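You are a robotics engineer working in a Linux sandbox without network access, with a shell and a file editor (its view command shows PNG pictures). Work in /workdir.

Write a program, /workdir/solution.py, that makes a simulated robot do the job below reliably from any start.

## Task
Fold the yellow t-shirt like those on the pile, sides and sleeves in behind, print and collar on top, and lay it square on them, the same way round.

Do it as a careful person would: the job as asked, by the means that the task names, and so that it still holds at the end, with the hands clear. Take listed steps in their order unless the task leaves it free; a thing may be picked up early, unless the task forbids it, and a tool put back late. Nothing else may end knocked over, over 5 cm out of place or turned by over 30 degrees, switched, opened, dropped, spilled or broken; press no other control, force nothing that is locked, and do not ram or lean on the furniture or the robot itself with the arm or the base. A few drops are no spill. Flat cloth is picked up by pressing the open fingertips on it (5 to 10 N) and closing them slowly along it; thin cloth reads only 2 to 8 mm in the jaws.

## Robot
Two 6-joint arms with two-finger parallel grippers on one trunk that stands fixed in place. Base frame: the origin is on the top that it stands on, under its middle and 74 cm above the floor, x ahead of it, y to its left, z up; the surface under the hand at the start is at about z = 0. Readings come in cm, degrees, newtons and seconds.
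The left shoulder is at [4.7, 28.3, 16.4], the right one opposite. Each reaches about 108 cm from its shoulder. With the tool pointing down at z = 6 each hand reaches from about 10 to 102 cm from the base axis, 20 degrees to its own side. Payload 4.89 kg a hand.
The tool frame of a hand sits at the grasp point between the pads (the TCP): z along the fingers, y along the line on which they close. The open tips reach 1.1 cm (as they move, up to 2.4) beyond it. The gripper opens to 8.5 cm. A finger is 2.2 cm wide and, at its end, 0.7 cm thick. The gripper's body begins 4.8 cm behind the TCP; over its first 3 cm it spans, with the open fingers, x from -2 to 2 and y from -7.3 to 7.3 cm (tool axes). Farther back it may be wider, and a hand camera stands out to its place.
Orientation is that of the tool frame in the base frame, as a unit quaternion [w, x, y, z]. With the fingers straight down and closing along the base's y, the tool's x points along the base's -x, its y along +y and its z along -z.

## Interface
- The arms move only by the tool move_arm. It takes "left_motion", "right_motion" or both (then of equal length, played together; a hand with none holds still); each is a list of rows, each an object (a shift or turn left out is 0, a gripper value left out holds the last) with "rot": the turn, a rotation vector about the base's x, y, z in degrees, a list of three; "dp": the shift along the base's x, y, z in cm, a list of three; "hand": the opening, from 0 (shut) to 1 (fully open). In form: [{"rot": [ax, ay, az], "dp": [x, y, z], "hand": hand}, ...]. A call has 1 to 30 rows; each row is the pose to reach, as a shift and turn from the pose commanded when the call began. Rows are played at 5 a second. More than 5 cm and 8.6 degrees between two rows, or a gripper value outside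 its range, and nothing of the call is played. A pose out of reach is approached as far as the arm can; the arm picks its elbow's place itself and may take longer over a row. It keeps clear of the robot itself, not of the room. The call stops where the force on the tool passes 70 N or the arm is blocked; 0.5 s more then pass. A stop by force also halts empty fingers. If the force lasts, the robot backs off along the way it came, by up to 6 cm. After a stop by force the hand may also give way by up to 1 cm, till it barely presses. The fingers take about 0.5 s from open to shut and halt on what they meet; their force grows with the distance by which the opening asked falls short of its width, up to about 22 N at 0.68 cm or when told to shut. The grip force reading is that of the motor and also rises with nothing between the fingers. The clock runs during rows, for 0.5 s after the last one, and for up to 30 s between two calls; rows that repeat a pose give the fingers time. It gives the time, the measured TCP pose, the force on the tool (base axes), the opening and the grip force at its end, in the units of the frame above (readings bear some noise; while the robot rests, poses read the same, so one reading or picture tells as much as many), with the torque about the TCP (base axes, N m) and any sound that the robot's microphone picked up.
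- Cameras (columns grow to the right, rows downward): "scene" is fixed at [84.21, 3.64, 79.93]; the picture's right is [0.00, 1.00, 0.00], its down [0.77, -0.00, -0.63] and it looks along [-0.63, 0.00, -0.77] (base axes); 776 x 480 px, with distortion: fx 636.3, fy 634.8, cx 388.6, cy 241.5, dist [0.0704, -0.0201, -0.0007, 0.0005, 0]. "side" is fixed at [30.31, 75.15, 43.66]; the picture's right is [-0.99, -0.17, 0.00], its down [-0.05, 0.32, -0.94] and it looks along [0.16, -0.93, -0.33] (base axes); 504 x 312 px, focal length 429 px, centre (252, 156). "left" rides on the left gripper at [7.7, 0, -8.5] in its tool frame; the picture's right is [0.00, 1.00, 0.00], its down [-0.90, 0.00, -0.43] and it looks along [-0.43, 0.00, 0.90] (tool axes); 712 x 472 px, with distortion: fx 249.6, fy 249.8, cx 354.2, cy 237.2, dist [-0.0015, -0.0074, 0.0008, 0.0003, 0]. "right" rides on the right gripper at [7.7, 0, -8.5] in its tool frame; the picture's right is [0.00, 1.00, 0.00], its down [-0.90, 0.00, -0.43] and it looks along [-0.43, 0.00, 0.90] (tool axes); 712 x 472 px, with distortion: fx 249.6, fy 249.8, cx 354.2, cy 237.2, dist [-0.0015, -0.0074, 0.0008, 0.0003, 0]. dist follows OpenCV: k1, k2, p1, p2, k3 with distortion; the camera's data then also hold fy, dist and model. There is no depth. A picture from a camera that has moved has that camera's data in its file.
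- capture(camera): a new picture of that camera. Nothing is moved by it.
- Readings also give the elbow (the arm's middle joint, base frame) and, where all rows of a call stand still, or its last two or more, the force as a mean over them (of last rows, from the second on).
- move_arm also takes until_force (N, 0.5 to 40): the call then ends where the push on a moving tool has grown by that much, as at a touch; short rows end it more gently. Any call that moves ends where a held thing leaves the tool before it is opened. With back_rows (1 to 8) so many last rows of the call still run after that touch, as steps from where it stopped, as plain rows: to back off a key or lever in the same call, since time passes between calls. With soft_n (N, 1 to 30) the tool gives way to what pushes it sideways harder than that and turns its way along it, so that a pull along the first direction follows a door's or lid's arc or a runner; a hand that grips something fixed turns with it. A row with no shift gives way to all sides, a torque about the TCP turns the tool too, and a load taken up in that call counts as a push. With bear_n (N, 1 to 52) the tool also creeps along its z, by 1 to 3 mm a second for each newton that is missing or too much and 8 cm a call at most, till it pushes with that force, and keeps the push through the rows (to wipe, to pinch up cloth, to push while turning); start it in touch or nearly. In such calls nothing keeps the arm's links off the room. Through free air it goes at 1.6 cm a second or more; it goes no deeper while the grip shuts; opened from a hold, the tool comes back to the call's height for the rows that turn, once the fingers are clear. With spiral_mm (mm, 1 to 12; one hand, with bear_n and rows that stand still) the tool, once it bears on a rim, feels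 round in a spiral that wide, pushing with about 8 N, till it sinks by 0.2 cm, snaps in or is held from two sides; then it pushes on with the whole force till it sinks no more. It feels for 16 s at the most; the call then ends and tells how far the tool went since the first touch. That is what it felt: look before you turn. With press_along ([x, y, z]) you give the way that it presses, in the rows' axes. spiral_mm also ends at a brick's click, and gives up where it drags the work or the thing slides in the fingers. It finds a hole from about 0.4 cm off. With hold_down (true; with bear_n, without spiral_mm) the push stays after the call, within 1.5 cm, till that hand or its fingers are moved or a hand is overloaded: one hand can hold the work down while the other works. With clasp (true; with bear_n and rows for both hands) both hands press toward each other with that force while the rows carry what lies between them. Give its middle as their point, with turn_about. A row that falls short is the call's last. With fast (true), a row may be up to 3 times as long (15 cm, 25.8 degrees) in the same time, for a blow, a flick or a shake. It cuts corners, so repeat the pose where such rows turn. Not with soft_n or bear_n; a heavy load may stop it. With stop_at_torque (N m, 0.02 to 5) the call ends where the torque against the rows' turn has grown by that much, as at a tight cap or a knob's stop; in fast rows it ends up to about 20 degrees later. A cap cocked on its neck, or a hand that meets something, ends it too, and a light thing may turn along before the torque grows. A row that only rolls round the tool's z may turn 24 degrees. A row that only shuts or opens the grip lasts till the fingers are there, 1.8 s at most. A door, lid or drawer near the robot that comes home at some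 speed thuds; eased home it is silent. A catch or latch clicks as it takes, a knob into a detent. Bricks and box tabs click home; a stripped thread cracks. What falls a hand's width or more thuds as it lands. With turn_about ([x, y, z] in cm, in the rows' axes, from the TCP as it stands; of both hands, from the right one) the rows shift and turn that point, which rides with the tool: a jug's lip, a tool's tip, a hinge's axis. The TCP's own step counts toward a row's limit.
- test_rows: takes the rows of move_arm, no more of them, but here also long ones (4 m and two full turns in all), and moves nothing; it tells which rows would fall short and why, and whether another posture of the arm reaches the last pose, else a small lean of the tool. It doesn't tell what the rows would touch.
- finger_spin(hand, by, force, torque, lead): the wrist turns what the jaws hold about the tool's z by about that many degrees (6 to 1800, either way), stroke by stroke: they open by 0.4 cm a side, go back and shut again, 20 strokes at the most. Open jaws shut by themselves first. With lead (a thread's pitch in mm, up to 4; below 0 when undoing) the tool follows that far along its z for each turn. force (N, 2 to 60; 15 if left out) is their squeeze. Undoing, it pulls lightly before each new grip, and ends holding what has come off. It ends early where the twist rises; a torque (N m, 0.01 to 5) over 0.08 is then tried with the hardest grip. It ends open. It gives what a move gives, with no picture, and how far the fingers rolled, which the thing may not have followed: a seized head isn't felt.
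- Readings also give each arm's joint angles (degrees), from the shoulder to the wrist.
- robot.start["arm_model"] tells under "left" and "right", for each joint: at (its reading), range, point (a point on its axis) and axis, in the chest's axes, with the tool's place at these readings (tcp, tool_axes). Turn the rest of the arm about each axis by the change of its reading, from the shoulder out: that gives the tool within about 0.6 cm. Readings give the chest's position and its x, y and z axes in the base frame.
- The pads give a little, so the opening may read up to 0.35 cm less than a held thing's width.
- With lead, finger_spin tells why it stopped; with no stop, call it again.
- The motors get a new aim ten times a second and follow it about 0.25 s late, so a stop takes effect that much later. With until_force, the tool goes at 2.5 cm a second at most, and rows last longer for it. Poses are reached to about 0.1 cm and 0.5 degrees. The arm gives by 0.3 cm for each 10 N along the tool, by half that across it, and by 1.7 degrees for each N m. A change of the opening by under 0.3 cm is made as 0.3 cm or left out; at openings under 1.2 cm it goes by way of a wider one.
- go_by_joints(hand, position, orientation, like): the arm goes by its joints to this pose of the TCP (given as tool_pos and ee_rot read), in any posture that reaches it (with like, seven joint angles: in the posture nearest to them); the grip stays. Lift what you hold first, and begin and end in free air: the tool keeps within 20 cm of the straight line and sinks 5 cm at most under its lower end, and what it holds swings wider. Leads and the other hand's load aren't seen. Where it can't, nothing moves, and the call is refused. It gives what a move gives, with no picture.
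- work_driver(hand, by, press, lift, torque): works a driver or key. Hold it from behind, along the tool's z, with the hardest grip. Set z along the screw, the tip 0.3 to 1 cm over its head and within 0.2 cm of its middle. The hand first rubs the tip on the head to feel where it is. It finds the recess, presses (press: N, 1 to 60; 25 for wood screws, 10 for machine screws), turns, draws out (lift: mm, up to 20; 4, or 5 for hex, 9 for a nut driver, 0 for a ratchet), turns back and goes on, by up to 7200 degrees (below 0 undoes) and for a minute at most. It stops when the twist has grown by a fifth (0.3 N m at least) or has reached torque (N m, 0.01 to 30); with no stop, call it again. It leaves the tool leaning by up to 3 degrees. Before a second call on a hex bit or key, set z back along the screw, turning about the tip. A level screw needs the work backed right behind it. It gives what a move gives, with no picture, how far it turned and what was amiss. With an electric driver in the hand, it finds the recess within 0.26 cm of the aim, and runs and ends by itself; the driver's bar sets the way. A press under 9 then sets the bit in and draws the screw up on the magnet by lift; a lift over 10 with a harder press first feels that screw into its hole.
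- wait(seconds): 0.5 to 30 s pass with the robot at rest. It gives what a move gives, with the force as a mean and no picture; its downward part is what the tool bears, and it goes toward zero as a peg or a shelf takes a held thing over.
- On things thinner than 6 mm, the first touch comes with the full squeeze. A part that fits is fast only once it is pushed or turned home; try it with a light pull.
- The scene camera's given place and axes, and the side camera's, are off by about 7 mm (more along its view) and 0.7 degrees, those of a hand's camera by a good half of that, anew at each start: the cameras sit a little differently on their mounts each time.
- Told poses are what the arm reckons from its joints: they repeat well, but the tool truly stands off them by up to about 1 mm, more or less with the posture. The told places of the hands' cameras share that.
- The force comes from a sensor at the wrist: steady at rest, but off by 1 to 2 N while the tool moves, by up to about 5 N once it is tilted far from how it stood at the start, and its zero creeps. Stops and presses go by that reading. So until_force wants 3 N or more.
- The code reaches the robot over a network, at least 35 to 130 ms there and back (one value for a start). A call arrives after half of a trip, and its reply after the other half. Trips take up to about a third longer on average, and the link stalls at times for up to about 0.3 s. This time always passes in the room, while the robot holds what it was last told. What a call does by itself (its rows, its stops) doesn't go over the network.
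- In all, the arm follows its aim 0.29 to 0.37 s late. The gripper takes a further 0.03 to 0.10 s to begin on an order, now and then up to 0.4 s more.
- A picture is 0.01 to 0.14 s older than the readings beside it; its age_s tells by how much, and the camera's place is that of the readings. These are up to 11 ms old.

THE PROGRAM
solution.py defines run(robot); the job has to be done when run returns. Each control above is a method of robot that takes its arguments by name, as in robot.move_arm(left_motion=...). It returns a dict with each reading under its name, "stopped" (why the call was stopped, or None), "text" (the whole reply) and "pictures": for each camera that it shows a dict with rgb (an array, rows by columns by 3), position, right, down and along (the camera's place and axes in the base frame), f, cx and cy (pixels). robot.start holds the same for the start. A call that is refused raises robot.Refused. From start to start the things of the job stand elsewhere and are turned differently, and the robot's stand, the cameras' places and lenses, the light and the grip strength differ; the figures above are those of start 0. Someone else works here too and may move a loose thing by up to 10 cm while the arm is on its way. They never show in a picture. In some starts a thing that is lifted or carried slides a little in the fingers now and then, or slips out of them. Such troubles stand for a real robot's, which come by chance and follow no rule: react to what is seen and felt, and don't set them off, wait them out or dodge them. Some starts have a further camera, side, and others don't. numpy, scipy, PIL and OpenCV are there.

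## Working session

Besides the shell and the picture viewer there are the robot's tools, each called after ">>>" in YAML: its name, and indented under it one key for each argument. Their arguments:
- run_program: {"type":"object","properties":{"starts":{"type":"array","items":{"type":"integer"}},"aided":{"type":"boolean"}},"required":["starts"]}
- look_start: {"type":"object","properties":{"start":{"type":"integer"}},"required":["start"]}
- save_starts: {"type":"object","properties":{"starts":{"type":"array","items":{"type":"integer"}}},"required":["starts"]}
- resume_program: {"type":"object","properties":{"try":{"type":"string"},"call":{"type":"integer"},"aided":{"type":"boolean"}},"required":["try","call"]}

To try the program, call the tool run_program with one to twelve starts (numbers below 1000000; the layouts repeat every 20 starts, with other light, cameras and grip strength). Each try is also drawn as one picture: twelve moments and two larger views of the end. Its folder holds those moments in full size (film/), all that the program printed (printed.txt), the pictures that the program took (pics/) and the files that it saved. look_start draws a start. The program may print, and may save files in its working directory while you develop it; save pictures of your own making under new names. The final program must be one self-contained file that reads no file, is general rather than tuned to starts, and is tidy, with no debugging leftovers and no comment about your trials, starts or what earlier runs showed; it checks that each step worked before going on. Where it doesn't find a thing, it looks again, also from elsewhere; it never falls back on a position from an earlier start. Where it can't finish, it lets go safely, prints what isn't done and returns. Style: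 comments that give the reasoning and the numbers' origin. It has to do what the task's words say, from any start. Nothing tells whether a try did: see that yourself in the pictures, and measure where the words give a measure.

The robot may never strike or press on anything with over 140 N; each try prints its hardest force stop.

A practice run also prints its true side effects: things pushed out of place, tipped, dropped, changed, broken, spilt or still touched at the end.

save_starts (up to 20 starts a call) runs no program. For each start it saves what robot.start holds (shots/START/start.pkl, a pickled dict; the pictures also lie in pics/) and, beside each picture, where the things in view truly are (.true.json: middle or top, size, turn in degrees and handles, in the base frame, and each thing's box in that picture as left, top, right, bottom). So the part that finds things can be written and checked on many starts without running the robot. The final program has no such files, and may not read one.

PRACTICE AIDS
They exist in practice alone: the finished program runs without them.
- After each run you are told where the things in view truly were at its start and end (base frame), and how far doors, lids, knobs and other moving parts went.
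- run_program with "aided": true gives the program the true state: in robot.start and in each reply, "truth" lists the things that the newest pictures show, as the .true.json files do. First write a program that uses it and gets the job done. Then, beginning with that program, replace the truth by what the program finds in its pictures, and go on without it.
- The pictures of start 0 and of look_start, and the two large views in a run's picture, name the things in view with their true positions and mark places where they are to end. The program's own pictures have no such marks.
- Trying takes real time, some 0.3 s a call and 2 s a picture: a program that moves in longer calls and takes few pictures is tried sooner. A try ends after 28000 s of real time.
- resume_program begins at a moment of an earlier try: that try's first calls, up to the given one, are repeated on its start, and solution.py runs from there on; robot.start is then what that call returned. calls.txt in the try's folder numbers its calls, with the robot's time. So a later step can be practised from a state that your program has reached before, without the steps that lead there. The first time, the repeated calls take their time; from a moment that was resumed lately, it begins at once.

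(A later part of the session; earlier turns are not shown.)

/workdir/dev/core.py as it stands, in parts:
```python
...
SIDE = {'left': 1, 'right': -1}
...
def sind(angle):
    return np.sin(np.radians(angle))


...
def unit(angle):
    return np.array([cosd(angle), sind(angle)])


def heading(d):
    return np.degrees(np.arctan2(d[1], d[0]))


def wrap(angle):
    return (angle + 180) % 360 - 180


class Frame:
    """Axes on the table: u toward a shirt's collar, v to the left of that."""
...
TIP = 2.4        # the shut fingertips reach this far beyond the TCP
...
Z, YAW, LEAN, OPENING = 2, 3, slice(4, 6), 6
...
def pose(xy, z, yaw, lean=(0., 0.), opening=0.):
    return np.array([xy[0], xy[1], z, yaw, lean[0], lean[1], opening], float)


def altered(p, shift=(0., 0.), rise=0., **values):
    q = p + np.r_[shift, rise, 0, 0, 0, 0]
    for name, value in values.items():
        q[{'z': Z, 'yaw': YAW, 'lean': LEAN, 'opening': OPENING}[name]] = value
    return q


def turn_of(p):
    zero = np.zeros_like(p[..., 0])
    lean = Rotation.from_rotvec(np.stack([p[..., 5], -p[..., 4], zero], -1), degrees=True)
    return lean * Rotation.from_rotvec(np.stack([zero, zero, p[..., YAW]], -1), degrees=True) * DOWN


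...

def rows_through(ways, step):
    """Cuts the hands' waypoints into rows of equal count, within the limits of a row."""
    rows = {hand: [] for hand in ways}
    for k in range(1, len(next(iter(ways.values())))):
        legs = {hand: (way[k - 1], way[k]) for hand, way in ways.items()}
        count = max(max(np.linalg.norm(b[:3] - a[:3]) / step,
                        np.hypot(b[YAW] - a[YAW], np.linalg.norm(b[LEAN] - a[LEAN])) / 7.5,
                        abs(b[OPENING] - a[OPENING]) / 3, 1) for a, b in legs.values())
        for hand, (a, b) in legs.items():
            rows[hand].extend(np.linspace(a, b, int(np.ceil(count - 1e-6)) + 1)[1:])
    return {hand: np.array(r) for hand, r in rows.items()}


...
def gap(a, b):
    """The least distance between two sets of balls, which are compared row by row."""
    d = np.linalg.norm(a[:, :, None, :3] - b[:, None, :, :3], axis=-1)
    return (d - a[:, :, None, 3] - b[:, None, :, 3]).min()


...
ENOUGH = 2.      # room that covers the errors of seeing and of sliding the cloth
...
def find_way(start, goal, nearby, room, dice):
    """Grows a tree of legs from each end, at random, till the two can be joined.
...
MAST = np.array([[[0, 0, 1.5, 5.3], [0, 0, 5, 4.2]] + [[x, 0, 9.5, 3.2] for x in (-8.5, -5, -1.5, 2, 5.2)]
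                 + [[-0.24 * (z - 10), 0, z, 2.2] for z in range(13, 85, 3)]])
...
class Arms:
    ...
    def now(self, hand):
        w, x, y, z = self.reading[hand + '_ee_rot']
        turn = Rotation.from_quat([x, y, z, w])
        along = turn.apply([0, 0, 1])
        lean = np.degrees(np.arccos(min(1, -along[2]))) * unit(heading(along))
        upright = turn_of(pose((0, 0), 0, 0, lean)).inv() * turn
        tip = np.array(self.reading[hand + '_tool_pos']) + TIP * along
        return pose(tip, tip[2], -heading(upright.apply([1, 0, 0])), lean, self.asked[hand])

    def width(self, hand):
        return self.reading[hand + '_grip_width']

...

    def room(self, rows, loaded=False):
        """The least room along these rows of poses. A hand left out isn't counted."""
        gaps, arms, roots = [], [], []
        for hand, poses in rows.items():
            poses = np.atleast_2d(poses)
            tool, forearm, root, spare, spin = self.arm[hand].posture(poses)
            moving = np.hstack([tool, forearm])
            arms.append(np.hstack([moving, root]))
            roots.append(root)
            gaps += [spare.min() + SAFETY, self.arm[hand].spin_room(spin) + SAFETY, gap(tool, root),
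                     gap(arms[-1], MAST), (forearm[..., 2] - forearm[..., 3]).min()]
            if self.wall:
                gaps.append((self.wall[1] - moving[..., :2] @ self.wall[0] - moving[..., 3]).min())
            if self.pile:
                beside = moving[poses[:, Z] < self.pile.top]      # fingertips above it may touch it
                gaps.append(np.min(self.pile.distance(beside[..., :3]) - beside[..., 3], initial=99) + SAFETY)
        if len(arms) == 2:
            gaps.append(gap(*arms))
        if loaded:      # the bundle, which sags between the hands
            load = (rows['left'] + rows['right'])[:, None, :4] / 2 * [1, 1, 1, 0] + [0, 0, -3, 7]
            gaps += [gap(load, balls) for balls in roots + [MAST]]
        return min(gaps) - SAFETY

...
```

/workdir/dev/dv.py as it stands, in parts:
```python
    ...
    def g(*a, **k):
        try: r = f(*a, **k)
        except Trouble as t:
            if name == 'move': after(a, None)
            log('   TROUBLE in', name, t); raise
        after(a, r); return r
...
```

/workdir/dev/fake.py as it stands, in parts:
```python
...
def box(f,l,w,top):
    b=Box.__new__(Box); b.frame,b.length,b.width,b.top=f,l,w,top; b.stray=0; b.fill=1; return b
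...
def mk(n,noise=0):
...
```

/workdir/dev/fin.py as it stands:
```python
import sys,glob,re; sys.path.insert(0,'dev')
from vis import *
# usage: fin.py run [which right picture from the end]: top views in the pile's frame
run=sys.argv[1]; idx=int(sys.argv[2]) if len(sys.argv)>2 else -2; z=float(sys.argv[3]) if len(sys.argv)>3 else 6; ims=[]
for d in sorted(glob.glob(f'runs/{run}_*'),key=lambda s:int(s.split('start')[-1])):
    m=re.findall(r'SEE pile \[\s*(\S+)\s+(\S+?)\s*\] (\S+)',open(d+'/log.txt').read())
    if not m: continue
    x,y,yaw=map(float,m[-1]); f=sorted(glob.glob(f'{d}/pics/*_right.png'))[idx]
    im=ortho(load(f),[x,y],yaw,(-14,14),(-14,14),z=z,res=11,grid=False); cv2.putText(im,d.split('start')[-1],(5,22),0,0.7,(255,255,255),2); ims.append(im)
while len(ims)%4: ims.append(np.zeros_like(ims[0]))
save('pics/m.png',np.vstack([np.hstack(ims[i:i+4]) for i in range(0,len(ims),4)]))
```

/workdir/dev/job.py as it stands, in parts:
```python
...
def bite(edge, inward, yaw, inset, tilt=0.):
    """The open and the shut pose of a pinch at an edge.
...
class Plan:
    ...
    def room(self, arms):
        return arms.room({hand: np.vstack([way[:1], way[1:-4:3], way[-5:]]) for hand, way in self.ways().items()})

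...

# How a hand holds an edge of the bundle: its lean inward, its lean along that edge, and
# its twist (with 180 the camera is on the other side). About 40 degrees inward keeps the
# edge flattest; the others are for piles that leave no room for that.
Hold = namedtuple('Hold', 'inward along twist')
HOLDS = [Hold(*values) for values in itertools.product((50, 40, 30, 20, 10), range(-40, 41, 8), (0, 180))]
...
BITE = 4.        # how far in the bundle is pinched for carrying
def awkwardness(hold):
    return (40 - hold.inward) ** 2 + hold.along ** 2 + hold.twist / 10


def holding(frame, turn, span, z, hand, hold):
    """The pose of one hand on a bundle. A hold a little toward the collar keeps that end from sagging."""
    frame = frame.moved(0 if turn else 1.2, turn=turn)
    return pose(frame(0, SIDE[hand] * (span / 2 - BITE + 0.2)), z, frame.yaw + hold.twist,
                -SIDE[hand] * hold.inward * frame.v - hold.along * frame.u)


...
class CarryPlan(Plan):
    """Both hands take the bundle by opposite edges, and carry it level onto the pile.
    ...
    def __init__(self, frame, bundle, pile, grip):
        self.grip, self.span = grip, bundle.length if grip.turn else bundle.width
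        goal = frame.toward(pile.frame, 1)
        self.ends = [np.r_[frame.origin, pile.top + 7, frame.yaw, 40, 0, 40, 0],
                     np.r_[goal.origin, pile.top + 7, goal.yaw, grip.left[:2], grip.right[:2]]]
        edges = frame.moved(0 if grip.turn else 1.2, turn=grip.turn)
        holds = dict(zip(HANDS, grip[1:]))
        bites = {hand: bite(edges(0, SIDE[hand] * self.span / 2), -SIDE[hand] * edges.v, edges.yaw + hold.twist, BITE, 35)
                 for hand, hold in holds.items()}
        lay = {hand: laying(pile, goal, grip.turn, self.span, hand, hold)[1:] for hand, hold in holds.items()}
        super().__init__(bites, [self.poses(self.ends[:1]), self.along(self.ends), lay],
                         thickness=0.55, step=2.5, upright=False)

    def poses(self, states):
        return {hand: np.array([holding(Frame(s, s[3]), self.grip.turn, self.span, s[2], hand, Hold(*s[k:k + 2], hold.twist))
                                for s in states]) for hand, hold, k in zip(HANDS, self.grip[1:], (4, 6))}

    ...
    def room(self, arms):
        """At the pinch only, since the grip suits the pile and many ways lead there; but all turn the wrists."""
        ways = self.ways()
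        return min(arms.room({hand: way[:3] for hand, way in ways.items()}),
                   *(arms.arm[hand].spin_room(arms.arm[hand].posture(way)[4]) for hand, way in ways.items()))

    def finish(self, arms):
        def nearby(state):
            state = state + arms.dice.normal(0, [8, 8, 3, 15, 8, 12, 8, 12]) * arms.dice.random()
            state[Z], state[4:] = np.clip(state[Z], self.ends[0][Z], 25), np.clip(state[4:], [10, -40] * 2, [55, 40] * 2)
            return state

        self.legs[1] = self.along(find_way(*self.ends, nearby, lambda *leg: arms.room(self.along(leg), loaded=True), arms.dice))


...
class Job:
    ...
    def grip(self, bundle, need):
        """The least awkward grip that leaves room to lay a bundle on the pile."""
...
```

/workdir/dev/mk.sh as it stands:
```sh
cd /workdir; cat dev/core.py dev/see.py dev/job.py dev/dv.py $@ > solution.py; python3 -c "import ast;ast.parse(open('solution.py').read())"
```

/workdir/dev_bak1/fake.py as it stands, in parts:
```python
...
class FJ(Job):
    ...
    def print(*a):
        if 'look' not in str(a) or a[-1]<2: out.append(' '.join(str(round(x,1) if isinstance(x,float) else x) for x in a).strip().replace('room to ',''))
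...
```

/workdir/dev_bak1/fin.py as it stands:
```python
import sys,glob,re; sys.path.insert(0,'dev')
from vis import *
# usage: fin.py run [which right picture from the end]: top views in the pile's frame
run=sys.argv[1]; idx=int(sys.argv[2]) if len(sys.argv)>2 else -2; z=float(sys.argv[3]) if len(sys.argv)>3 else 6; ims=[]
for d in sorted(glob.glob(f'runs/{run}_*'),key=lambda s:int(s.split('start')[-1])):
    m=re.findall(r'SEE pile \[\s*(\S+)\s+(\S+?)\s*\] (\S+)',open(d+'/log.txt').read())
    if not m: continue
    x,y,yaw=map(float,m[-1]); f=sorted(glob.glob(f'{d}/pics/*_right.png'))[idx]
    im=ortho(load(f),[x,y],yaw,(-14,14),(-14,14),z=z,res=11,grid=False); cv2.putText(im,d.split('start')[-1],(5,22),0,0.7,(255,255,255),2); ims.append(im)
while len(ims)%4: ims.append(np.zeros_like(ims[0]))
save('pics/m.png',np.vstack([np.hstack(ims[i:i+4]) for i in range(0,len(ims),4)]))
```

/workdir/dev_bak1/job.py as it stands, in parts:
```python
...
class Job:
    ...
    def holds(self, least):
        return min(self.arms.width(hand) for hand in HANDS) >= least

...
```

```bash
cd /workdir && python3 - <<'E'
p='dev/core.py'; s=open(p).read()
s=s.replace('''def rows_through(''','''def pose_of(tip, turn, opening):
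    along = turn.apply([0, 0, 1])
    lean = np.degrees(np.arccos(min(1, -along[2]))) * unit(heading(along))
    upright = turn_of(pose(tip, 0, 0, lean)).inv() * turn
    return pose(tip, tip[2], -heading(upright.apply([1, 0, 0])), lean, opening)


def rolled(p, angle):
    """The hand turned about the line on which it closes, with a corner of its tips where their edge was."""
    turn = turn_of(p)
    q = pose_of(p[:3] - turn.apply([0, 0, 1.1 * abs(sind(angle))]),      # a finger is 2.2 wide
                turn * Rotation.from_euler('y', angle, degrees=True), p[OPENING])
    return altered(q, yaw=p[YAW] + wrap(q[YAW] - p[YAW]))


def rows_through(''')
a=s.index("        along = turn.apply([0, 0, 1])\n        lean = np.degrees(np.arccos(min(1, -along[2]))) * unit(heading(along))\n        upright = turn_of(pose((0, 0)"); b=s.index("    def width(self, hand):")
s=s[:a]+"        return pose_of(self.reading[hand + '_tool_pos'] + turn.apply([0, 0, TIP]), turn, self.asked[hand])\n\n"+s[b:]
open(p,'w').write(s)

p='dev/job.py'; s=open(p).read()
s=s.replace('''# How a hand holds an edge of the bundle: its lean inward, its lean along that edge, and
# its twist (with 180 the camera is on the other side). About 40 degrees inward keeps the
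# edge flattest; the others are for piles that leave no room for that.
Hold = namedtuple('Hold', 'inward along twist')''','''# How a hand holds an edge of the bundle: its lean inward, its roll along that edge, and
# its twist (with 180 the camera is on the other side). About 40 degrees inward keeps the
# edge flattest; the others are for piles that leave no room for that.
Hold = namedtuple('Hold', 'inward roll twist')''')
s=s.replace("hold.along ** 2","hold.roll ** 2")
s=s.replace('''    return pose(frame(0, SIDE[hand] * (span / 2 - BITE + 0.2)), z, frame.yaw + hold.twist,
                -SIDE[hand] * hold.inward * frame.v - hold.along * frame.u)''','''    return rolled(pose(frame(0, SIDE[hand] * (span / 2 - BITE + 0.2)), z, frame.yaw + hold.twist,
                       -SIDE[hand] * hold.inward * frame.v), hold.roll)''')
s=s.replace("frame.yaw, 40, 0, 40, 0],","frame.yaw, 40, grip.left.roll, 40, grip.right.roll],")
s=s.replace('''        bites = {hand: bite(edges(0, SIDE[hand] * self.span / 2), -SIDE[hand] * edges.v, edges.yaw + hold.twist, BITE, 35)
                 for hand, hold in holds.items()}''','''        # The hands pinch with the roll that they need at the pile: rolling later would skew the bundle.
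        bites = {hand: [rolled(p, hold.roll) for p in bite(edges(0, SIDE[hand] * self.span / 2), -SIDE[hand] * edges.v,
                                                           edges.yaw + hold.twist, BITE, 35)]
                 for hand, hold in holds.items()}''')
s=s.replace("thickness=0.55, step=2.5","thickness=0.3, step=2.5")
open(p,'w').write(s)
E
grep -B3 "pinch" runs/023_start1[46]/log.txt | tail -12 | cut -c1-170
cat > dev/h4.py <<'E'
import sys
src=open('dev/fake.py').read().split("if __name__")[0]; exec(src)
for n in map(int,sys.argv[1:]):
    j=mk(n); arms=j.arms; pile=arms.pile=box(j.eyes.P,18.,16.35,4.1); b=box(Frame((45,-5),pile.frame.yaw),18,17.2,2)
    for need in (0.2,1,2):
        t=time.time(); g=j.grip(b,need); t1=time.time(); P=CarryPlan(b.frame,b,pile,g)
        print(n,need,g.turn,tuple(g.left),tuple(g.right),'end',round(arms.room(P.poses(P.ends[1:])),1),'loaded',round(arms.room(P.poses(P.ends[1:]),loaded=True),1),'pick',round(P.room(arms),1),'t',round(t1-t,1),flush=True)
E
OMP_NUM_THREADS=1 python3 dev/h4.py 14 12 3 9 18
```

```text
--
runs/023_start16/log.txt-      true own [ 6.7 -4.6  1.2] [7.5 4.4 2.1] [ 2.9 -2.8  0.6] [3.  3.1 0.9] neck [10.1  1.1  0.2] c [-1.   0.1  1.2] top 3.8
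runs/023_start16/log.txt-   flip room 2.4
runs/023_start16/log.txt-[155.1] travel | l [ 35.3  -2.    6.  -52.6] F[ 0.8 -0.6 -0.4] w8.08 | r [ 43.9 -13.2   6.1 127.5] F[-1.1  0.   1.4] w8.19
runs/023_start16/log.txt:[156.2] pinch | l [ 35.3  -2.    1.7 -52.4] F[ 0.7 -0.5 -0.2] w8.08 | r [ 43.7 -13.1   1.7 127.5] F[-0.9 -0.1  1.3] w8.19
runs/023_start16/log.txt:[157.8] pinch | l [ 35.1  -2.2   0.7 -53.1] F[-2.  -1.4  4. ] w8.22 | r [ 43.8 -13.2   1.1 126.9] F[-0.8 -0.4  1.3] w8.19
--
runs/023_start16/log.txt-      true own [7.7 4.8 1.1] [ 8.9 -4.5  1.5] [2.1 3.7 1.7] [ 2.3 -3.   0.9] neck [ 9.2 -1.1  0.9] c [-0.4  0.2  1.2] top 4.1
runs/023_start16/log.txt-   room to carry the shirt 2.0
runs/023_start16/log.txt-[189.5] travel | l [  42.9    3.3    6.7 -142.2] F[ 0.  -1.6  0.4] w5.88 | r [51.3 -7.4  6.8 38. ] F[-1.7 -0.6  2.2] w5.84
runs/023_start16/log.txt:[190.7] pinch | l [  42.9    3.4    2.4 -141.7] F[ 0.1 -1.5  0.8] w5.88 | r [51.3 -7.4  2.4 38. ] F[-1.6 -1.1  2.4] w5.84
runs/023_start16/log.txt:[192.3] pinch | l [  42.8    3.5    1.5 -141.6] F[-0.5  0.6  4.3] w5.95 | r [51.3 -7.3  1.9 38.2] F[-1.7 -1.   1.7] w5.84
14 0.2 0 (40, 16, 0) (30, 16, 0) end 0.5 loaded -2.5 pick 6.8 t 1.5
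14 1 0 (40, 24, 0) (20, 16, 0) end 1.7 loaded -1.4 pick 6.3 t 4.0
14 2 0 (50, 24, 0) (20, 24, 0) end 2.4 loaded -0.3 pick 6.3 t 3.5
12 0.2 0 (40, 0, 0) (10, 24, 0) end 4.0 loaded 4.0 pick 1.2 t 1.2
12 1 0 (40, 0, 0) (10, 32, 0) end 5.6 loaded 3.9 pick 1.9 t 1.0
12 2 0 (40, 0, 0) (10, 32, 0) end 5.6 loaded 3.9 pick 1.9 t 1.7
3 0.2 0 (30, -8, 180) (40, 8, 0) end 2.8 loaded 2.8 pick 6.7 t 1.4
3 1 0 (30, -16, 180) (40, 8, 0) end 3.9 loaded 3.9 pick 6.8 t 2.5
3 2 0 (30, -16, 180) (30, 8, 0) end 4.3 loaded 4.3 pick 6.8 t 3.2
9 0.2 0 (40, -8, 180) (40, 0, 0) end 2.9 loaded 2.9 pick 6.6 t 0.8
9 1 0 (40, -8, 180) (40, 8, 0) end 3.9 loaded 3.9 pick 6.7 t 0.9
9 2 0 (30, -8, 180) (40, 8, 0) end 4.9 loaded 4.9 pick 6.7 t 1.5
18 0.2 0 (30, -8, 180) (40, 0, 0) end 2.9 loaded 2.9 pick 6.3 t 1.1
18 1 0 (30, -8, 180) (40, 8, 0) end 2.8 loaded 2.8 pick 6.3 t 1.4
18 2 0 (30, -16, 180) (40, 0, 0) end 4.2 loaded 4.2 pick 4.4 t 2.1
```

```bash
cd /workdir && python3 - <<'E'
p='dev/core.py'; s=open(p).read()
s=s.replace('''    def room(self, rows, loaded=False):
        """The least room along these rows of poses. A hand left out isn't counted."""''','''    def room(self, rows, load=None):
        """The least room along these rows of poses. A hand left out isn't counted.

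        load is the radius of what hangs between the hands.
        """''')
s=s.replace('''        if loaded:      # the bundle, which sags between the hands
            load = (rows['left'] + rows['right'])[:, None, :4] / 2 * [1, 1, 1, 0] + [0, 0, -3, 7]
            gaps += [gap(load, balls) for balls in roots + [MAST]]''','''        if load is not None:
            ball = (rows['left'] + rows['right'])[:, None, :4] / 2 * [1, 1, 1, 0] + [0, 0, -3, load]
            gaps += [gap(ball, balls) for balls in roots + [MAST]]''')
open(p,'w').write(s)
p='dev/job.py'; s=open(p).read()
s=s.replace('''        self.legs[1] = self.along(find_way(*self.ends, nearby, lambda *leg: arms.room(self.along(leg), loaded=True), arms.dice))
''','''        # The bundle keeps 7 cm from the robot, or as far as the pile does.
        ends = self.poses(self.ends)
        load = 7 + min(0, arms.room(ends, 7) - min(arms.room(ends), ENOUGH))
        self.legs[1] = self.along(find_way(*self.ends, nearby, lambda *leg: arms.room(self.along(leg), load), arms.dice))
''')
open(p,'w').write(s)
E
export OMP_NUM_THREADS=1; (python3 dev/fake.py 14 12 3 18 > /tmp/a.txt 2>&1 & python3 dev/fake.py 4 > /tmp/b.txt 2>&1; wait); cat /tmp/a.txt /tmp/b.txt; sh dev/mk.sh
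```

```text
14 [30.6 -8.4] 7 | slide3 [42. -6.] -1 | 3.0 | 3.3 | 2.4 | slide2 [45. -6.] 154 | 2.4 | grip 0 (40, 16, 0) (30, 16, 0) | 0.6 | pot 17 rows 781 cpu 6
12 [40.2  9.5] -15 | slide3 [45.  9.] -7 | 4.8 | 2.1 | 2.4 | slide2 [51.  9.] 145 | 2.3 | grip 0 (40, 0, 0) (10, 24, 0) | 0.8 | pot 19 rows 769 cpu 5
3 [32.8 -5.9] 2 | slide3 [39. -6.] -6 | 2.5 | 1.9 | 0.7 | slide2 [42. -6.] -137 | 2.4 | grip 0 (30, -8, 180) (40, 8, 0) | 0.5 | pot 18 rows 781 cpu 11
18 [38.8 -4. ] -23 | 1.3 | 1.6 | 2.4 | slide2 [45. -9.] -164 | 2.1 | grip 0 (30, -8, 180) (40, 0, 0) | 0.9 | pot 99 rows 738 cpu 5
4 [24.9  7.2] -53 | slide3 none | slide1 [39.  6.] -13 | 3.0 | slide2 [27.  3.] -61 | 2.1 | 0.7 | slide2 [33.  6.] -150 | 2.4 | grip -90 (40, 0, 0) (40, 0, 180) | 1.9 | pot 20 rows 1009 cpu 142
```

>>> run_program:
  starts: [4,24,44,12,32,52,14,34,54,3,23,18]
  aided: true

```text
start 4: the program ran to its end; ended at 344 s after 131 calls; force stops 0; side effects: none; picture: runs/030_start4/film.png
truly, at the start (base frame, cm): yellow t-shirt middle [25.2, 6.8, 0.2], its own corners (two of the hem, then the upper outer ends) [[0.8, 14.1, 0.2], [24.8, 32.3, 0.3], [49.6, 12.7, 0.3], [12.9, -15.1, 0.3]], the middle of its top edge [36.0, -7.5, 0.2], 100% lying open; silk primula pot middle [82.6, 20.4, 6.5], turned -135.0 degrees
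truly, at the end (base frame, cm): yellow t-shirt middle [-16.7, -9.0, 5.6], its own corners (two of the hem, then the upper outer ends) [[-7.9, -9.6, 6.3], [-10.2, -16.0, 7.0], [-12.8, -7.1, 6.1], [-16.3, -13.7, 5.7]], the middle of its top edge [-9.3, -13.4, 6.0], 24% lying open; folded yellow t-shirt middle [-16.3, -8.8, 3.0], turned -116.0 degrees; folded yellow t-shirt middle [-15.8, -9.4, 1.0], turned -118.0 degrees
The shirt lies folded on the pile.

start 24: the program ran to its end; ended at 398 s after 145 calls; force stops 0; side effects: none; picture: runs/030_start24/film.png
truly, at the start (base frame, cm): yellow t-shirt middle [25.2, 6.8, 0.2], its own corners (two of the hem, then the upper outer ends) [[0.8, 14.1, 0.2], [24.8, 32.3, 0.3], [49.6, 12.7, 0.3], [12.9, -15.1, 0.3]], the middle of its top edge [36.0, -7.5, 0.2], 100% lying open
truly, at the end (base frame, cm): yellow t-shirt middle [-16.8, -8.6, 5.5], its own corners (two of the hem, then the upper outer ends) [[-7.1, -10.5, 6.0], [-10.1, -15.0, 6.6], [-13.7, -4.6, 5.8], [-16.4, -13.6, 5.4]], the middle of its top edge [-9.3, -12.7, 7.0], 24% lying open; folded yellow t-shirt middle [-16.3, -8.8, 3.0], turned -116.0 degrees; folded yellow t-shirt middle [-15.8, -9.4, 1.0], turned -118.0 degrees
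The shirt lies folded on the pile.

start 44: the program ran to its end; ended at 555 s after 220 calls; force stops 0; side effects: none; picture: runs/030_start44/film.png
truly, at the start (base frame, cm): yellow t-shirt middle [25.2, 6.8, 0.2], its own corners (two of the hem, then the upper outer ends) [[0.8, 14.1, 0.2], [24.8, 32.3, 0.3], [49.6, 12.7, 0.3], [12.9, -15.1, 0.3]], the middle of its top edge [36.0, -7.5, 0.2], 100% lying open; silk primula pot middle [82.6, 20.4, 6.5], turned -135.0 degrees
truly, at the end (base frame, cm): yellow t-shirt middle [-17.2, -8.8, 5.6], its own corners (two of the hem, then the upper outer ends) [[-7.7, -9.8, 6.5], [-9.9, -15.5, 6.9], [-14.3, -4.2, 6.1], [-16.4, -13.6, 5.4]], the middle of its top edge [-9.3, -13.3, 6.8], 24% lying open; folded yellow t-shirt middle [-16.3, -8.8, 3.0], turned -116.0 degrees; folded yellow t-shirt middle [-15.8, -9.4, 1.0], turned -118.0 degrees
The shirt lies folded on the pile.

start 12: the program ran to its end; ended at 203 s after 115 calls; force stops 0; side effects: none; picture: runs/030_start12/film.png
truly, at the start (base frame, cm): yellow t-shirt middle [40.7, 9.4, 0.2], its own corners (two of the hem, then the upper outer ends) [[16.9, 0.3, 0.2], [24.9, 29.4, 0.2], [56.6, 28.9, 0.3], [44.3, -15.5, 0.3]], the middle of its top edge [58.0, 4.6, 0.2], 100% lying open; silk primula pot middle [74.0, 57.8, 6.5], turned -90.0 degrees; folded yellow t-shirt middle [27.3, -23.9, 3.0], turned -117.0 degrees; folded yellow t-shirt middle [27.1, -24.8, 1.0], turned -120.0 degrees
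truly, at the end (base frame, cm): yellow t-shirt middle [27.3, -23.7, 5.6], its own corners (two of the hem, then the upper outer ends) [[37.4, -24.2, 6.1], [32.7, -31.7, 5.4], [28.7, -21.9, 5.8], [27.6, -27.8, 5.1]], the middle of its top edge [34.9, -28.6, 5.4], 25% lying open; folded yellow t-shirt middle [27.3, -23.9, 3.0], turned -117.0 degrees; folded yellow t-shirt middle [27.1, -24.8, 1.0], turned -120.0 degrees
The shirt lies folded on the pile.

start 32: the program ran to its end; ended at 196 s after 115 calls; force stops 0; side effects: none; picture: runs/030_start32/film.png
truly, at the start (base frame, cm): yellow t-shirt middle [40.7, 9.4, 0.2], its own corners (two of the hem, then the upper outer ends) [[16.9, 0.3, 0.2], [24.9, 29.4, 0.2], [56.6, 28.9, 0.3], [44.3, -15.5, 0.3]], the middle of its top edge [58.0, 4.6, 0.2], 100% lying open; silk primula pot middle [74.0, 57.8, 6.5], turned -90.0 degrees; folded yellow t-shirt middle [27.3, -23.9, 3.0], turned -117.0 degrees
truly, at the end (base frame, cm): yellow t-shirt middle [27.0, -24.0, 5.5], its own corners (two of the hem, then the upper outer ends) [[36.1, -24.8, 5.3], [33.1, -32.2, 5.6], [30.3, -21.2, 6.1], [28.4, -27.5, 5.0]], the middle of its top edge [34.7, -28.5, 5.1], 25% lying open; folded yellow t-shirt middle [27.3, -23.9, 3.0], turned -117.0 degrees; folded yellow t-shirt middle [27.1, -24.8, 1.0], turned -120.0 degrees
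The shirt lies folded on the pile.

start 52: the program ran to its end; ended at 193 s after 114 calls; force stops 0; side effects: none; picture: runs/030_start52/film.png
truly, at the start (base frame, cm): yellow t-shirt middle [40.7, 9.4, 0.2], its own corners (two of the hem, then the upper outer ends) [[16.9, 0.3, 0.2], [24.9, 29.4, 0.2], [56.6, 28.9, 0.3], [44.3, -15.5, 0.3]], the middle of its top edge [58.0, 4.6, 0.2], 100% lying open; silk primula pot middle [74.0, 57.8, 6.5], turned -90.0 degrees; folded yellow t-shirt middle [27.3, -23.9, 3.0], turned -117.0 degrees; folded yellow t-shirt middle [27.1, -24.8, 1.0], turned -120.0 degrees
truly, at the end (base frame, cm): yellow t-shirt middle [26.6, -24.2, 5.4], its own corners (two of the hem, then the upper outer ends) [[36.5, -24.2, 5.0], [32.2, -31.8, 4.9], [30.3, -21.6, 5.4], [27.0, -28.0, 5.2]], the middle of its top edge [34.7, -28.7, 4.9], 27% lying open; folded yellow t-shirt middle [27.3, -23.9, 3.0], turned -117.0 degrees; folded yellow t-shirt middle [27.1, -24.8, 1.0], turned -120.0 degrees
The shirt lies folded on the pile.

start 14: the program ran to its end; ended at 428 s after 241 calls; force stops 0; side effects: none; picture: runs/030_start14/film.png
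truly, at the start (base frame, cm): yellow t-shirt middle [31.1, -8.3, 0.2], its own corners (two of the hem, then the upper outer ends) [[12.5, -25.7, 0.2], [9.0, 4.2, 0.3], [38.4, 15.7, 0.3], [43.8, -30.0, 0.3]], the middle of its top edge [49.0, -6.2, 0.2], 100% lying open; silk primula pot middle [69.0, 42.8, 6.5], turned -90.0 degrees
truly, at the end (base frame, cm): yellow t-shirt middle [47.1, -5.9, 1.6], its own corners (two of the hem, then the upper outer ends) [[57.3, -4.9, 0.9], [51.3, -13.8, 0.9], [49.8, -4.0, 1.0], [47.7, -8.3, 0.5]], the middle of its top edge [54.6, -10.0, 0.8], 24% lying open; folded yellow t-shirt middle [25.9, -45.5, 3.0], turned -116.0 degrees; folded yellow t-shirt middle [25.7, -46.4, 1.0], turned -118.0 degrees; silk primula pot middle [69.0, 42.8, 6.5], turned -90.0 degrees
Stopped: the hands don't get a hold of the cloth. Not done: laying it on the pile.

start 34: the program ran to its end; ended at 198 s after 115 calls; force stops 0; side effects: none; picture: runs/030_start34/film.png
truly, at the start (base frame, cm): yellow t-shirt middle [31.1, -8.3, 0.2], its own corners (two of the hem, then the upper outer ends) [[12.5, -25.7, 0.2], [9.0, 4.2, 0.3], [38.4, 15.7, 0.3], [43.8, -30.0, 0.3]], the middle of its top edge [49.0, -6.2, 0.2], 100% lying open; silk primula pot middle [69.0, 42.8, 6.5], turned -90.0 degrees
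truly, at the end (base frame, cm): yellow t-shirt middle [25.5, -45.8, 5.7], its own corners (two of the hem, then the upper outer ends) [[35.1, -45.2, 5.0], [31.5, -53.4, 4.8], [26.4, -44.0, 6.2], [26.5, -49.9, 4.9]], the middle of its top edge [33.4, -50.5, 5.1], 25% lying open; folded yellow t-shirt middle [25.9, -45.5, 3.0], turned -116.0 degrees; folded yellow t-shirt middle [25.7, -46.4, 1.0], turned -118.0 degrees
The shirt lies folded on the pile.

start 54: the program ran to its end; ended at 273 s after 157 calls; force stops 0; side effects: none; picture: runs/030_start54/film.png
truly, at the start (base frame, cm): yellow t-shirt middle [31.1, -8.3, 0.2], its own corners (two of the hem, then the upper outer ends) [[12.5, -25.7, 0.2], [9.0, 4.2, 0.3], [38.4, 15.7, 0.3], [43.8, -30.0, 0.3]], the middle of its top edge [49.0, -6.2, 0.2], 100% lying open
truly, at the end (base frame, cm): yellow t-shirt middle [25.2, -45.6, 5.6], its own corners (two of the hem, then the upper outer ends) [[35.9, -44.1, 4.8], [31.5, -53.3, 5.2], [27.2, -40.5, 7.0], [25.3, -50.0, 5.0]], the middle of its top edge [31.7, -50.3, 4.7], 24% lying open; folded yellow t-shirt middle [25.9, -45.5, 3.0], turned -116.0 degrees; folded yellow t-shirt middle [25.7, -46.4, 1.0], turned -118.0 degrees
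The shirt lies folded on the pile.

start 3: the program ran to its end; ended at 230 s after 123 calls; force stops 0; side effects: none; picture: runs/030_start3/film.png
truly, at the start (base frame, cm): yellow t-shirt middle [33.3, -5.9, 0.2], its own corners (two of the hem, then the upper outer ends) [[13.4, -21.8, 0.2], [12.2, 8.3, 0.3], [42.4, 17.5, 0.3], [44.3, -28.5, 0.3]], the middle of its top edge [51.3, -5.1, 0.2], 100% lying open; silk primula pot middle [64.0, 47.8, 6.5], turned -90.0 degrees; folded yellow t-shirt middle [33.2, -44.9, 3.0], turned -63.0 degrees; folded yellow t-shirt middle [34.0, -45.1, 1.0], turned -66.0 degrees
truly, at the end (base frame, cm): yellow t-shirt middle [32.9, -45.0, 5.5], its own corners (two of the hem, then the upper outer ends) [[39.7, -37.1, 5.3], [43.3, -45.4, 5.2], [32.2, -40.7, 5.5], [36.9, -46.1, 4.9]], the middle of its top edge [41.1, -41.5, 4.7], 26% lying open; folded yellow t-shirt middle [33.2, -44.9, 3.0], turned -63.0 degrees; folded yellow t-shirt middle [34.0, -45.1, 1.0], turned -66.0 degrees
The shirt lies folded on the pile.

start 23: the program ran to its end; ended at 222 s after 120 calls; force stops 0; side effects: none; picture: runs/030_start23/film.png
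truly, at the start (base frame, cm): yellow t-shirt middle [33.3, -5.9, 0.2], its own corners (two of the hem, then the upper outer ends) [[13.4, -21.8, 0.2], [12.2, 8.3, 0.3], [42.4, 17.5, 0.3], [44.3, -28.5, 0.3]], the middle of its top edge [51.3, -5.1, 0.2], 100% lying open; silk primula pot middle [64.0, 47.8, 6.5], turned -90.0 degrees; folded yellow t-shirt middle [33.2, -44.9, 3.0], turned -63.0 degrees; folded yellow t-shirt middle [34.0, -45.1, 1.0], turned -66.0 degrees
truly, at the end (base frame, cm): yellow t-shirt middle [33.1, -45.4, 5.5], its own corners (two of the hem, then the upper outer ends) [[38.3, -36.9, 5.1], [43.8, -46.8, 5.1], [32.2, -40.8, 6.0], [37.2, -47.7, 5.2]], the middle of its top edge [41.0, -41.8, 4.8], 26% lying open; folded yellow t-shirt middle [33.2, -44.9, 3.0], turned -63.0 degrees; folded yellow t-shirt middle [34.0, -45.1, 1.0], turned -66.0 degrees
The shirt lies folded on the pile.

start 18: the program ran to its end; ended at 198 s after 111 calls; force stops 0; side effects: none; picture: runs/030_start18/film.png
truly, at the start (base frame, cm): yellow t-shirt middle [39.2, -4.2, 0.2], its own corners (two of the hem, then the upper outer ends) [[14.5, -10.0, 0.2], [26.3, 17.7, 0.3], [57.6, 13.0, 0.3], [39.5, -29.3, 0.3]], the middle of its top edge [55.8, -11.3, 0.2], 100% lying open; folded yellow t-shirt middle [32.9, -52.3, 3.0], turned -74.0 degrees; folded yellow t-shirt middle [33.6, -52.3, 1.0], turned -77.0 degrees
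truly, at the end (base frame, cm): yellow t-shirt middle [32.4, -52.8, 5.5], its own corners (two of the hem, then the upper outer ends) [[39.5, -46.0, 5.4], [41.4, -53.4, 4.9], [32.1, -47.7, 5.9], [35.8, -56.2, 5.5]], the middle of its top edge [41.3, -50.6, 4.8], 24% lying open; folded yellow t-shirt middle [32.9, -52.3, 3.0], turned -74.0 degrees; folded yellow t-shirt middle [33.6, -52.3, 1.0], turned -77.0 degrees
The shirt lies folded on the pile.
```

```bash
cd /workdir; python3 dev/fin.py 030 -1; for d in runs/030_*; do echo "== $d"; sed -n '/SEE turned/,$p' $d/log.txt | grep "MOVED\|VETO\|POOR\|unclear\|TROUBLE\|PUT\|grip\|fall short\|pinch\|SEE shirt_on" | cut -c1-200 | head -22; done
```

```text
== runs/030_start12
   grip 0 (40, 0, 0) (10, 32, 0)
[185.3] pinch | l [ 56.1  11.7   0.7 -40.3] F[0.7 2.  7.3] w0.76 | r [ 49.6   3.9   1.  -29.9] F[-5.  -1.3  7.4] w0.43
   SEE shirt_on_the_pile [ 27.57 -23.81] -28.61 17.45 16.91 0.46 0.97 0.95
== runs/030_start14
   grip 0 (50, 16, 0) (40, 24, 0)
[184.0] pinch | l [ 49.   -2.4   0.8 -35.8] F[1.9 0.3 9.7] w0.67 | r [ 43.9 -11.2   0.9 -22.6] F[-0.9 -2.3  8.8] w0.78
   MOVED
   PUT BACK
   grip 0 (50, 16, 0) (40, 24, 0)
[221.4] pinch | l [ 49.5  -2.4   0.8 -36.3] F[ 2.3 -1.  10.5] w0.67 | r [ 44.3 -10.8   0.8 -23.2] F[-0.8 -1.3  9. ] w0.67
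   MOVED
   PUT BACK
   grip 0 (50, 16, 0) (40, 24, 0)
[258.5] pinch | l [ 49.8  -2.3   0.8 -35.8] F[ 1.8 -0.7 10.1] w0.67 | r [ 44.6 -11.    0.9 -22.3] F[-0.4 -1.7  6.9] w0.7
   MOVED
   PUT BACK
   grip 0 (40, 16, 0) (40, 24, 0)
[295.5] pinch | l [ 50.1  -2.3   0.8 -34.8] F[1.7 0.  9.9] w0.67 | r [ 44.7 -11.4   0.9 -21.7] F[-1.  -2.   7.6] w0.81
   MOVED
   PUT BACK
   grip 0 (40, 16, 0) (40, 24, 0)
[333.6] pinch | l [ 50.3  -2.2   0.8 -34.3] F[ 2.1 -0.7  7.3] w0.81 | r [ 44.9 -11.6   0.9 -21.5] F[-1.6 -2.3 10.8] w0.78
   MOVED
   PUT BACK
   grip 0 (40, 16, 0) (40, 24, 0)
[370.7] pinch | l [ 50.7  -2.2   0.8 -33.6] F[ 1.6 -0.4  9.8] w0.67 | r [ 45.4 -11.8   0.9 -20.6] F[ 0.1 -0.9  8.2] w0.59
== runs/030_start18
   grip 0 (40, -8, 180) (40, 8, 0)
    left hand would fall short: row 26, 27, 28, 29 (row 26: the arm would meet the other arm; short by 1.4 cm and 1.0 degrees; another posture of the arm reaches the last pose)
   VETO 0.66
   grip 0 (30, -8, 180) (40, 0, 0)
[178.4] pinch | l [  45.6   -1.2    0.7 -158.3] F[1.3 3.1 7.9] w0.8 | r [49.  -9.   0.7 24.6] F[ 2.  -2.9  8.9] w0.84
   SEE shirt_on_the_pile [ 32.96 -52.7 ] 17.81 17.13 16.18 0.61 0.98 1.0
== runs/030_start23
   grip 0 (40, -16, 180) (40, 8, 0)
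[203.6] pinch | l [  39.1    1.2    0.8 -138.7] F[-1.4  1.8  7.7] w0.68 | r [46.2 -5.7  0.8 49.2] F[ 2.7 -2.2  8.3] w0.72
   SEE shirt_on_the_pile [ 33.17 -45.37] 26.92 17.0 17.15 0.44 0.97 1.0
== runs/030_start24
   grip -90 (40, 0, 0) (40, 0, 180)
[374.6] pinch | l [ 44.2  21.4   0.5 -54.1] F[-0.8  0.6  4.6] w0.4 | r [ 35.8  15.3   0.5 126.2] F[-2.4 -2.1  6.4] w0.64
   SEE shirt_on_the_pile [-16.21  -8.65] -26.28 17.44 15.94 0.51 0.97 0.94
== runs/030_start3
   grip 0 (30, -8, 180) (40, 8, 0)
    left hand would fall short: row 25, 26, 27, 28, 29 (row 25: the arm would meet the other arm; short by 0.4 cm and 1.0 degrees; another posture of the arm reaches the last pose)
   VETO 0.67
   grip 0 (30, -16, 180) (40, 8, 0)
[212.3] pinch | l [  40.1    1.6    0.8 -136.7] F[-3.3  1.5  6.8] w0.76 | r [47.1 -4.5  0.7 51.8] F[ 2.8 -0.5  9.1] w0.61
   SEE shirt_on_the_pile [ 33.45 -45.09] 25.67 17.71 17.05 0.51 0.97 1.0
== runs/030_start32
   grip 0 (40, 0, 0) (10, 32, 0)
[179.5] pinch | l [ 52.8  11.8   0.6 -34.7] F[1.6 3.9 6.5] w0.72 | r [ 47.2   3.8   1.  -24.6] F[-4.4 -2.2  6.5] w0.69
   SEE shirt_on_the_pile [ 27.38 -24.01] -27.85 17.4 17.0 0.38 0.97 1.0
== runs/030_start34
   grip 0 (50, 16, 0) (40, 24, 0)
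[180.5] pinch | l [ 49.7  -3.    0.8 -38.1] F[2.4 4.2 6.9] w0.8 | r [ 44.3 -11.4   1.  -24.9] F[-2.2 -5.   8.5] w0.8
   SEE shirt_on_the_pile [ 25.64 -45.91] -26.22 17.47 17.19 0.47 0.97 0.94
== runs/030_start4
   grip -90 (40, 0, 0) (40, 0, 180)
[321.9] pinch | l [ 35.2   9.    0.5 -59.5] F[ 1.8 -0.6  5.3] w0.4 | r [ 26.7   3.8   0.4 120.9] F[-5.6 -0.5  8. ] w0.4
   SEE shirt_on_the_pile [-16.55  -9.5 ] -24.94 17.77 16.21 0.46 0.96 1.0
== runs/030_start44
   grip -90 (40, 0, 0) (40, 0, 180)
[508.6] pinch | l [ 44.1  21.5   0.4 -53.9] F[2.9 1.2 8.3] w0.41 | r [ 35.8  15.4   0.6 126. ] F[-2.8 -3.2  9.7] w0.81
   unclear box [-16.36  -9.2 ] 17.75 16.2 0.96 0.64 True
   unclear box [-16.63  -9.12] 18.52 16.89 0.94 0.61 True
   unclear box [-16.59  -9.01] 19.03 16.24 0.95 0.73 True
   unclear box [-16.38  -9.17] 17.69 16.29 0.96 0.64 True
   SEE shirt_on_the_pile [-16.59  -9.01] -25.77 19.03 16.24 0.4 0.95 0.73
== runs/030_start52
   grip 0 (40, 0, 0) (10, 32, 0)
[177.1] pinch | l [ 53.1   6.    0.5 -31.7] F[2.7 0.2 6.6] w0.68 | r [ 47.6  -2.8   1.  -21.6] F[ 0.  -3.4  6.6] w0.73
   SEE shirt_on_the_pile [ 27.04 -24.44] -29.04 17.51 17.55 0.43 0.97 1.0
== runs/030_start54
   grip 0 (40, 16, 0) (30, 16, 0)
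[181.2] pinch | l [ 49.6  -2.6   0.8 -35.9] F[0.  2.4 6.5] w0.68 | r [ 44.5 -11.5   0.8 -25.4] F[-0.9 -2.   6.3] w0.84
   MOVED
   PUT BACK
   grip 0 (40, 16, 0) (30, 16, 0)
[218.3] pinch | l [ 50.1  -2.8   0.8 -35.4] F[1.3 4.1 7. ] w0.76 | r [ 45.2 -11.3   0.8 -24.5] F[-1.3 -2.   6.6] w0.76
   MOVED
   PUT BACK
   grip 0 (50, 16, 0) (30, 16, 0)
[255.2] pinch | l [ 50.7  -3.1   0.7 -35.9] F[1.8 3.4 8.2] w0.76 | r [ 45.7 -11.4   0.8 -25.3] F[-1.3 -2.4  6.5] w0.76
   SEE shirt_on_the_pile [ 25.65 -45.72] -25.38 16.76 17.2 0.27 0.96 0.93
```

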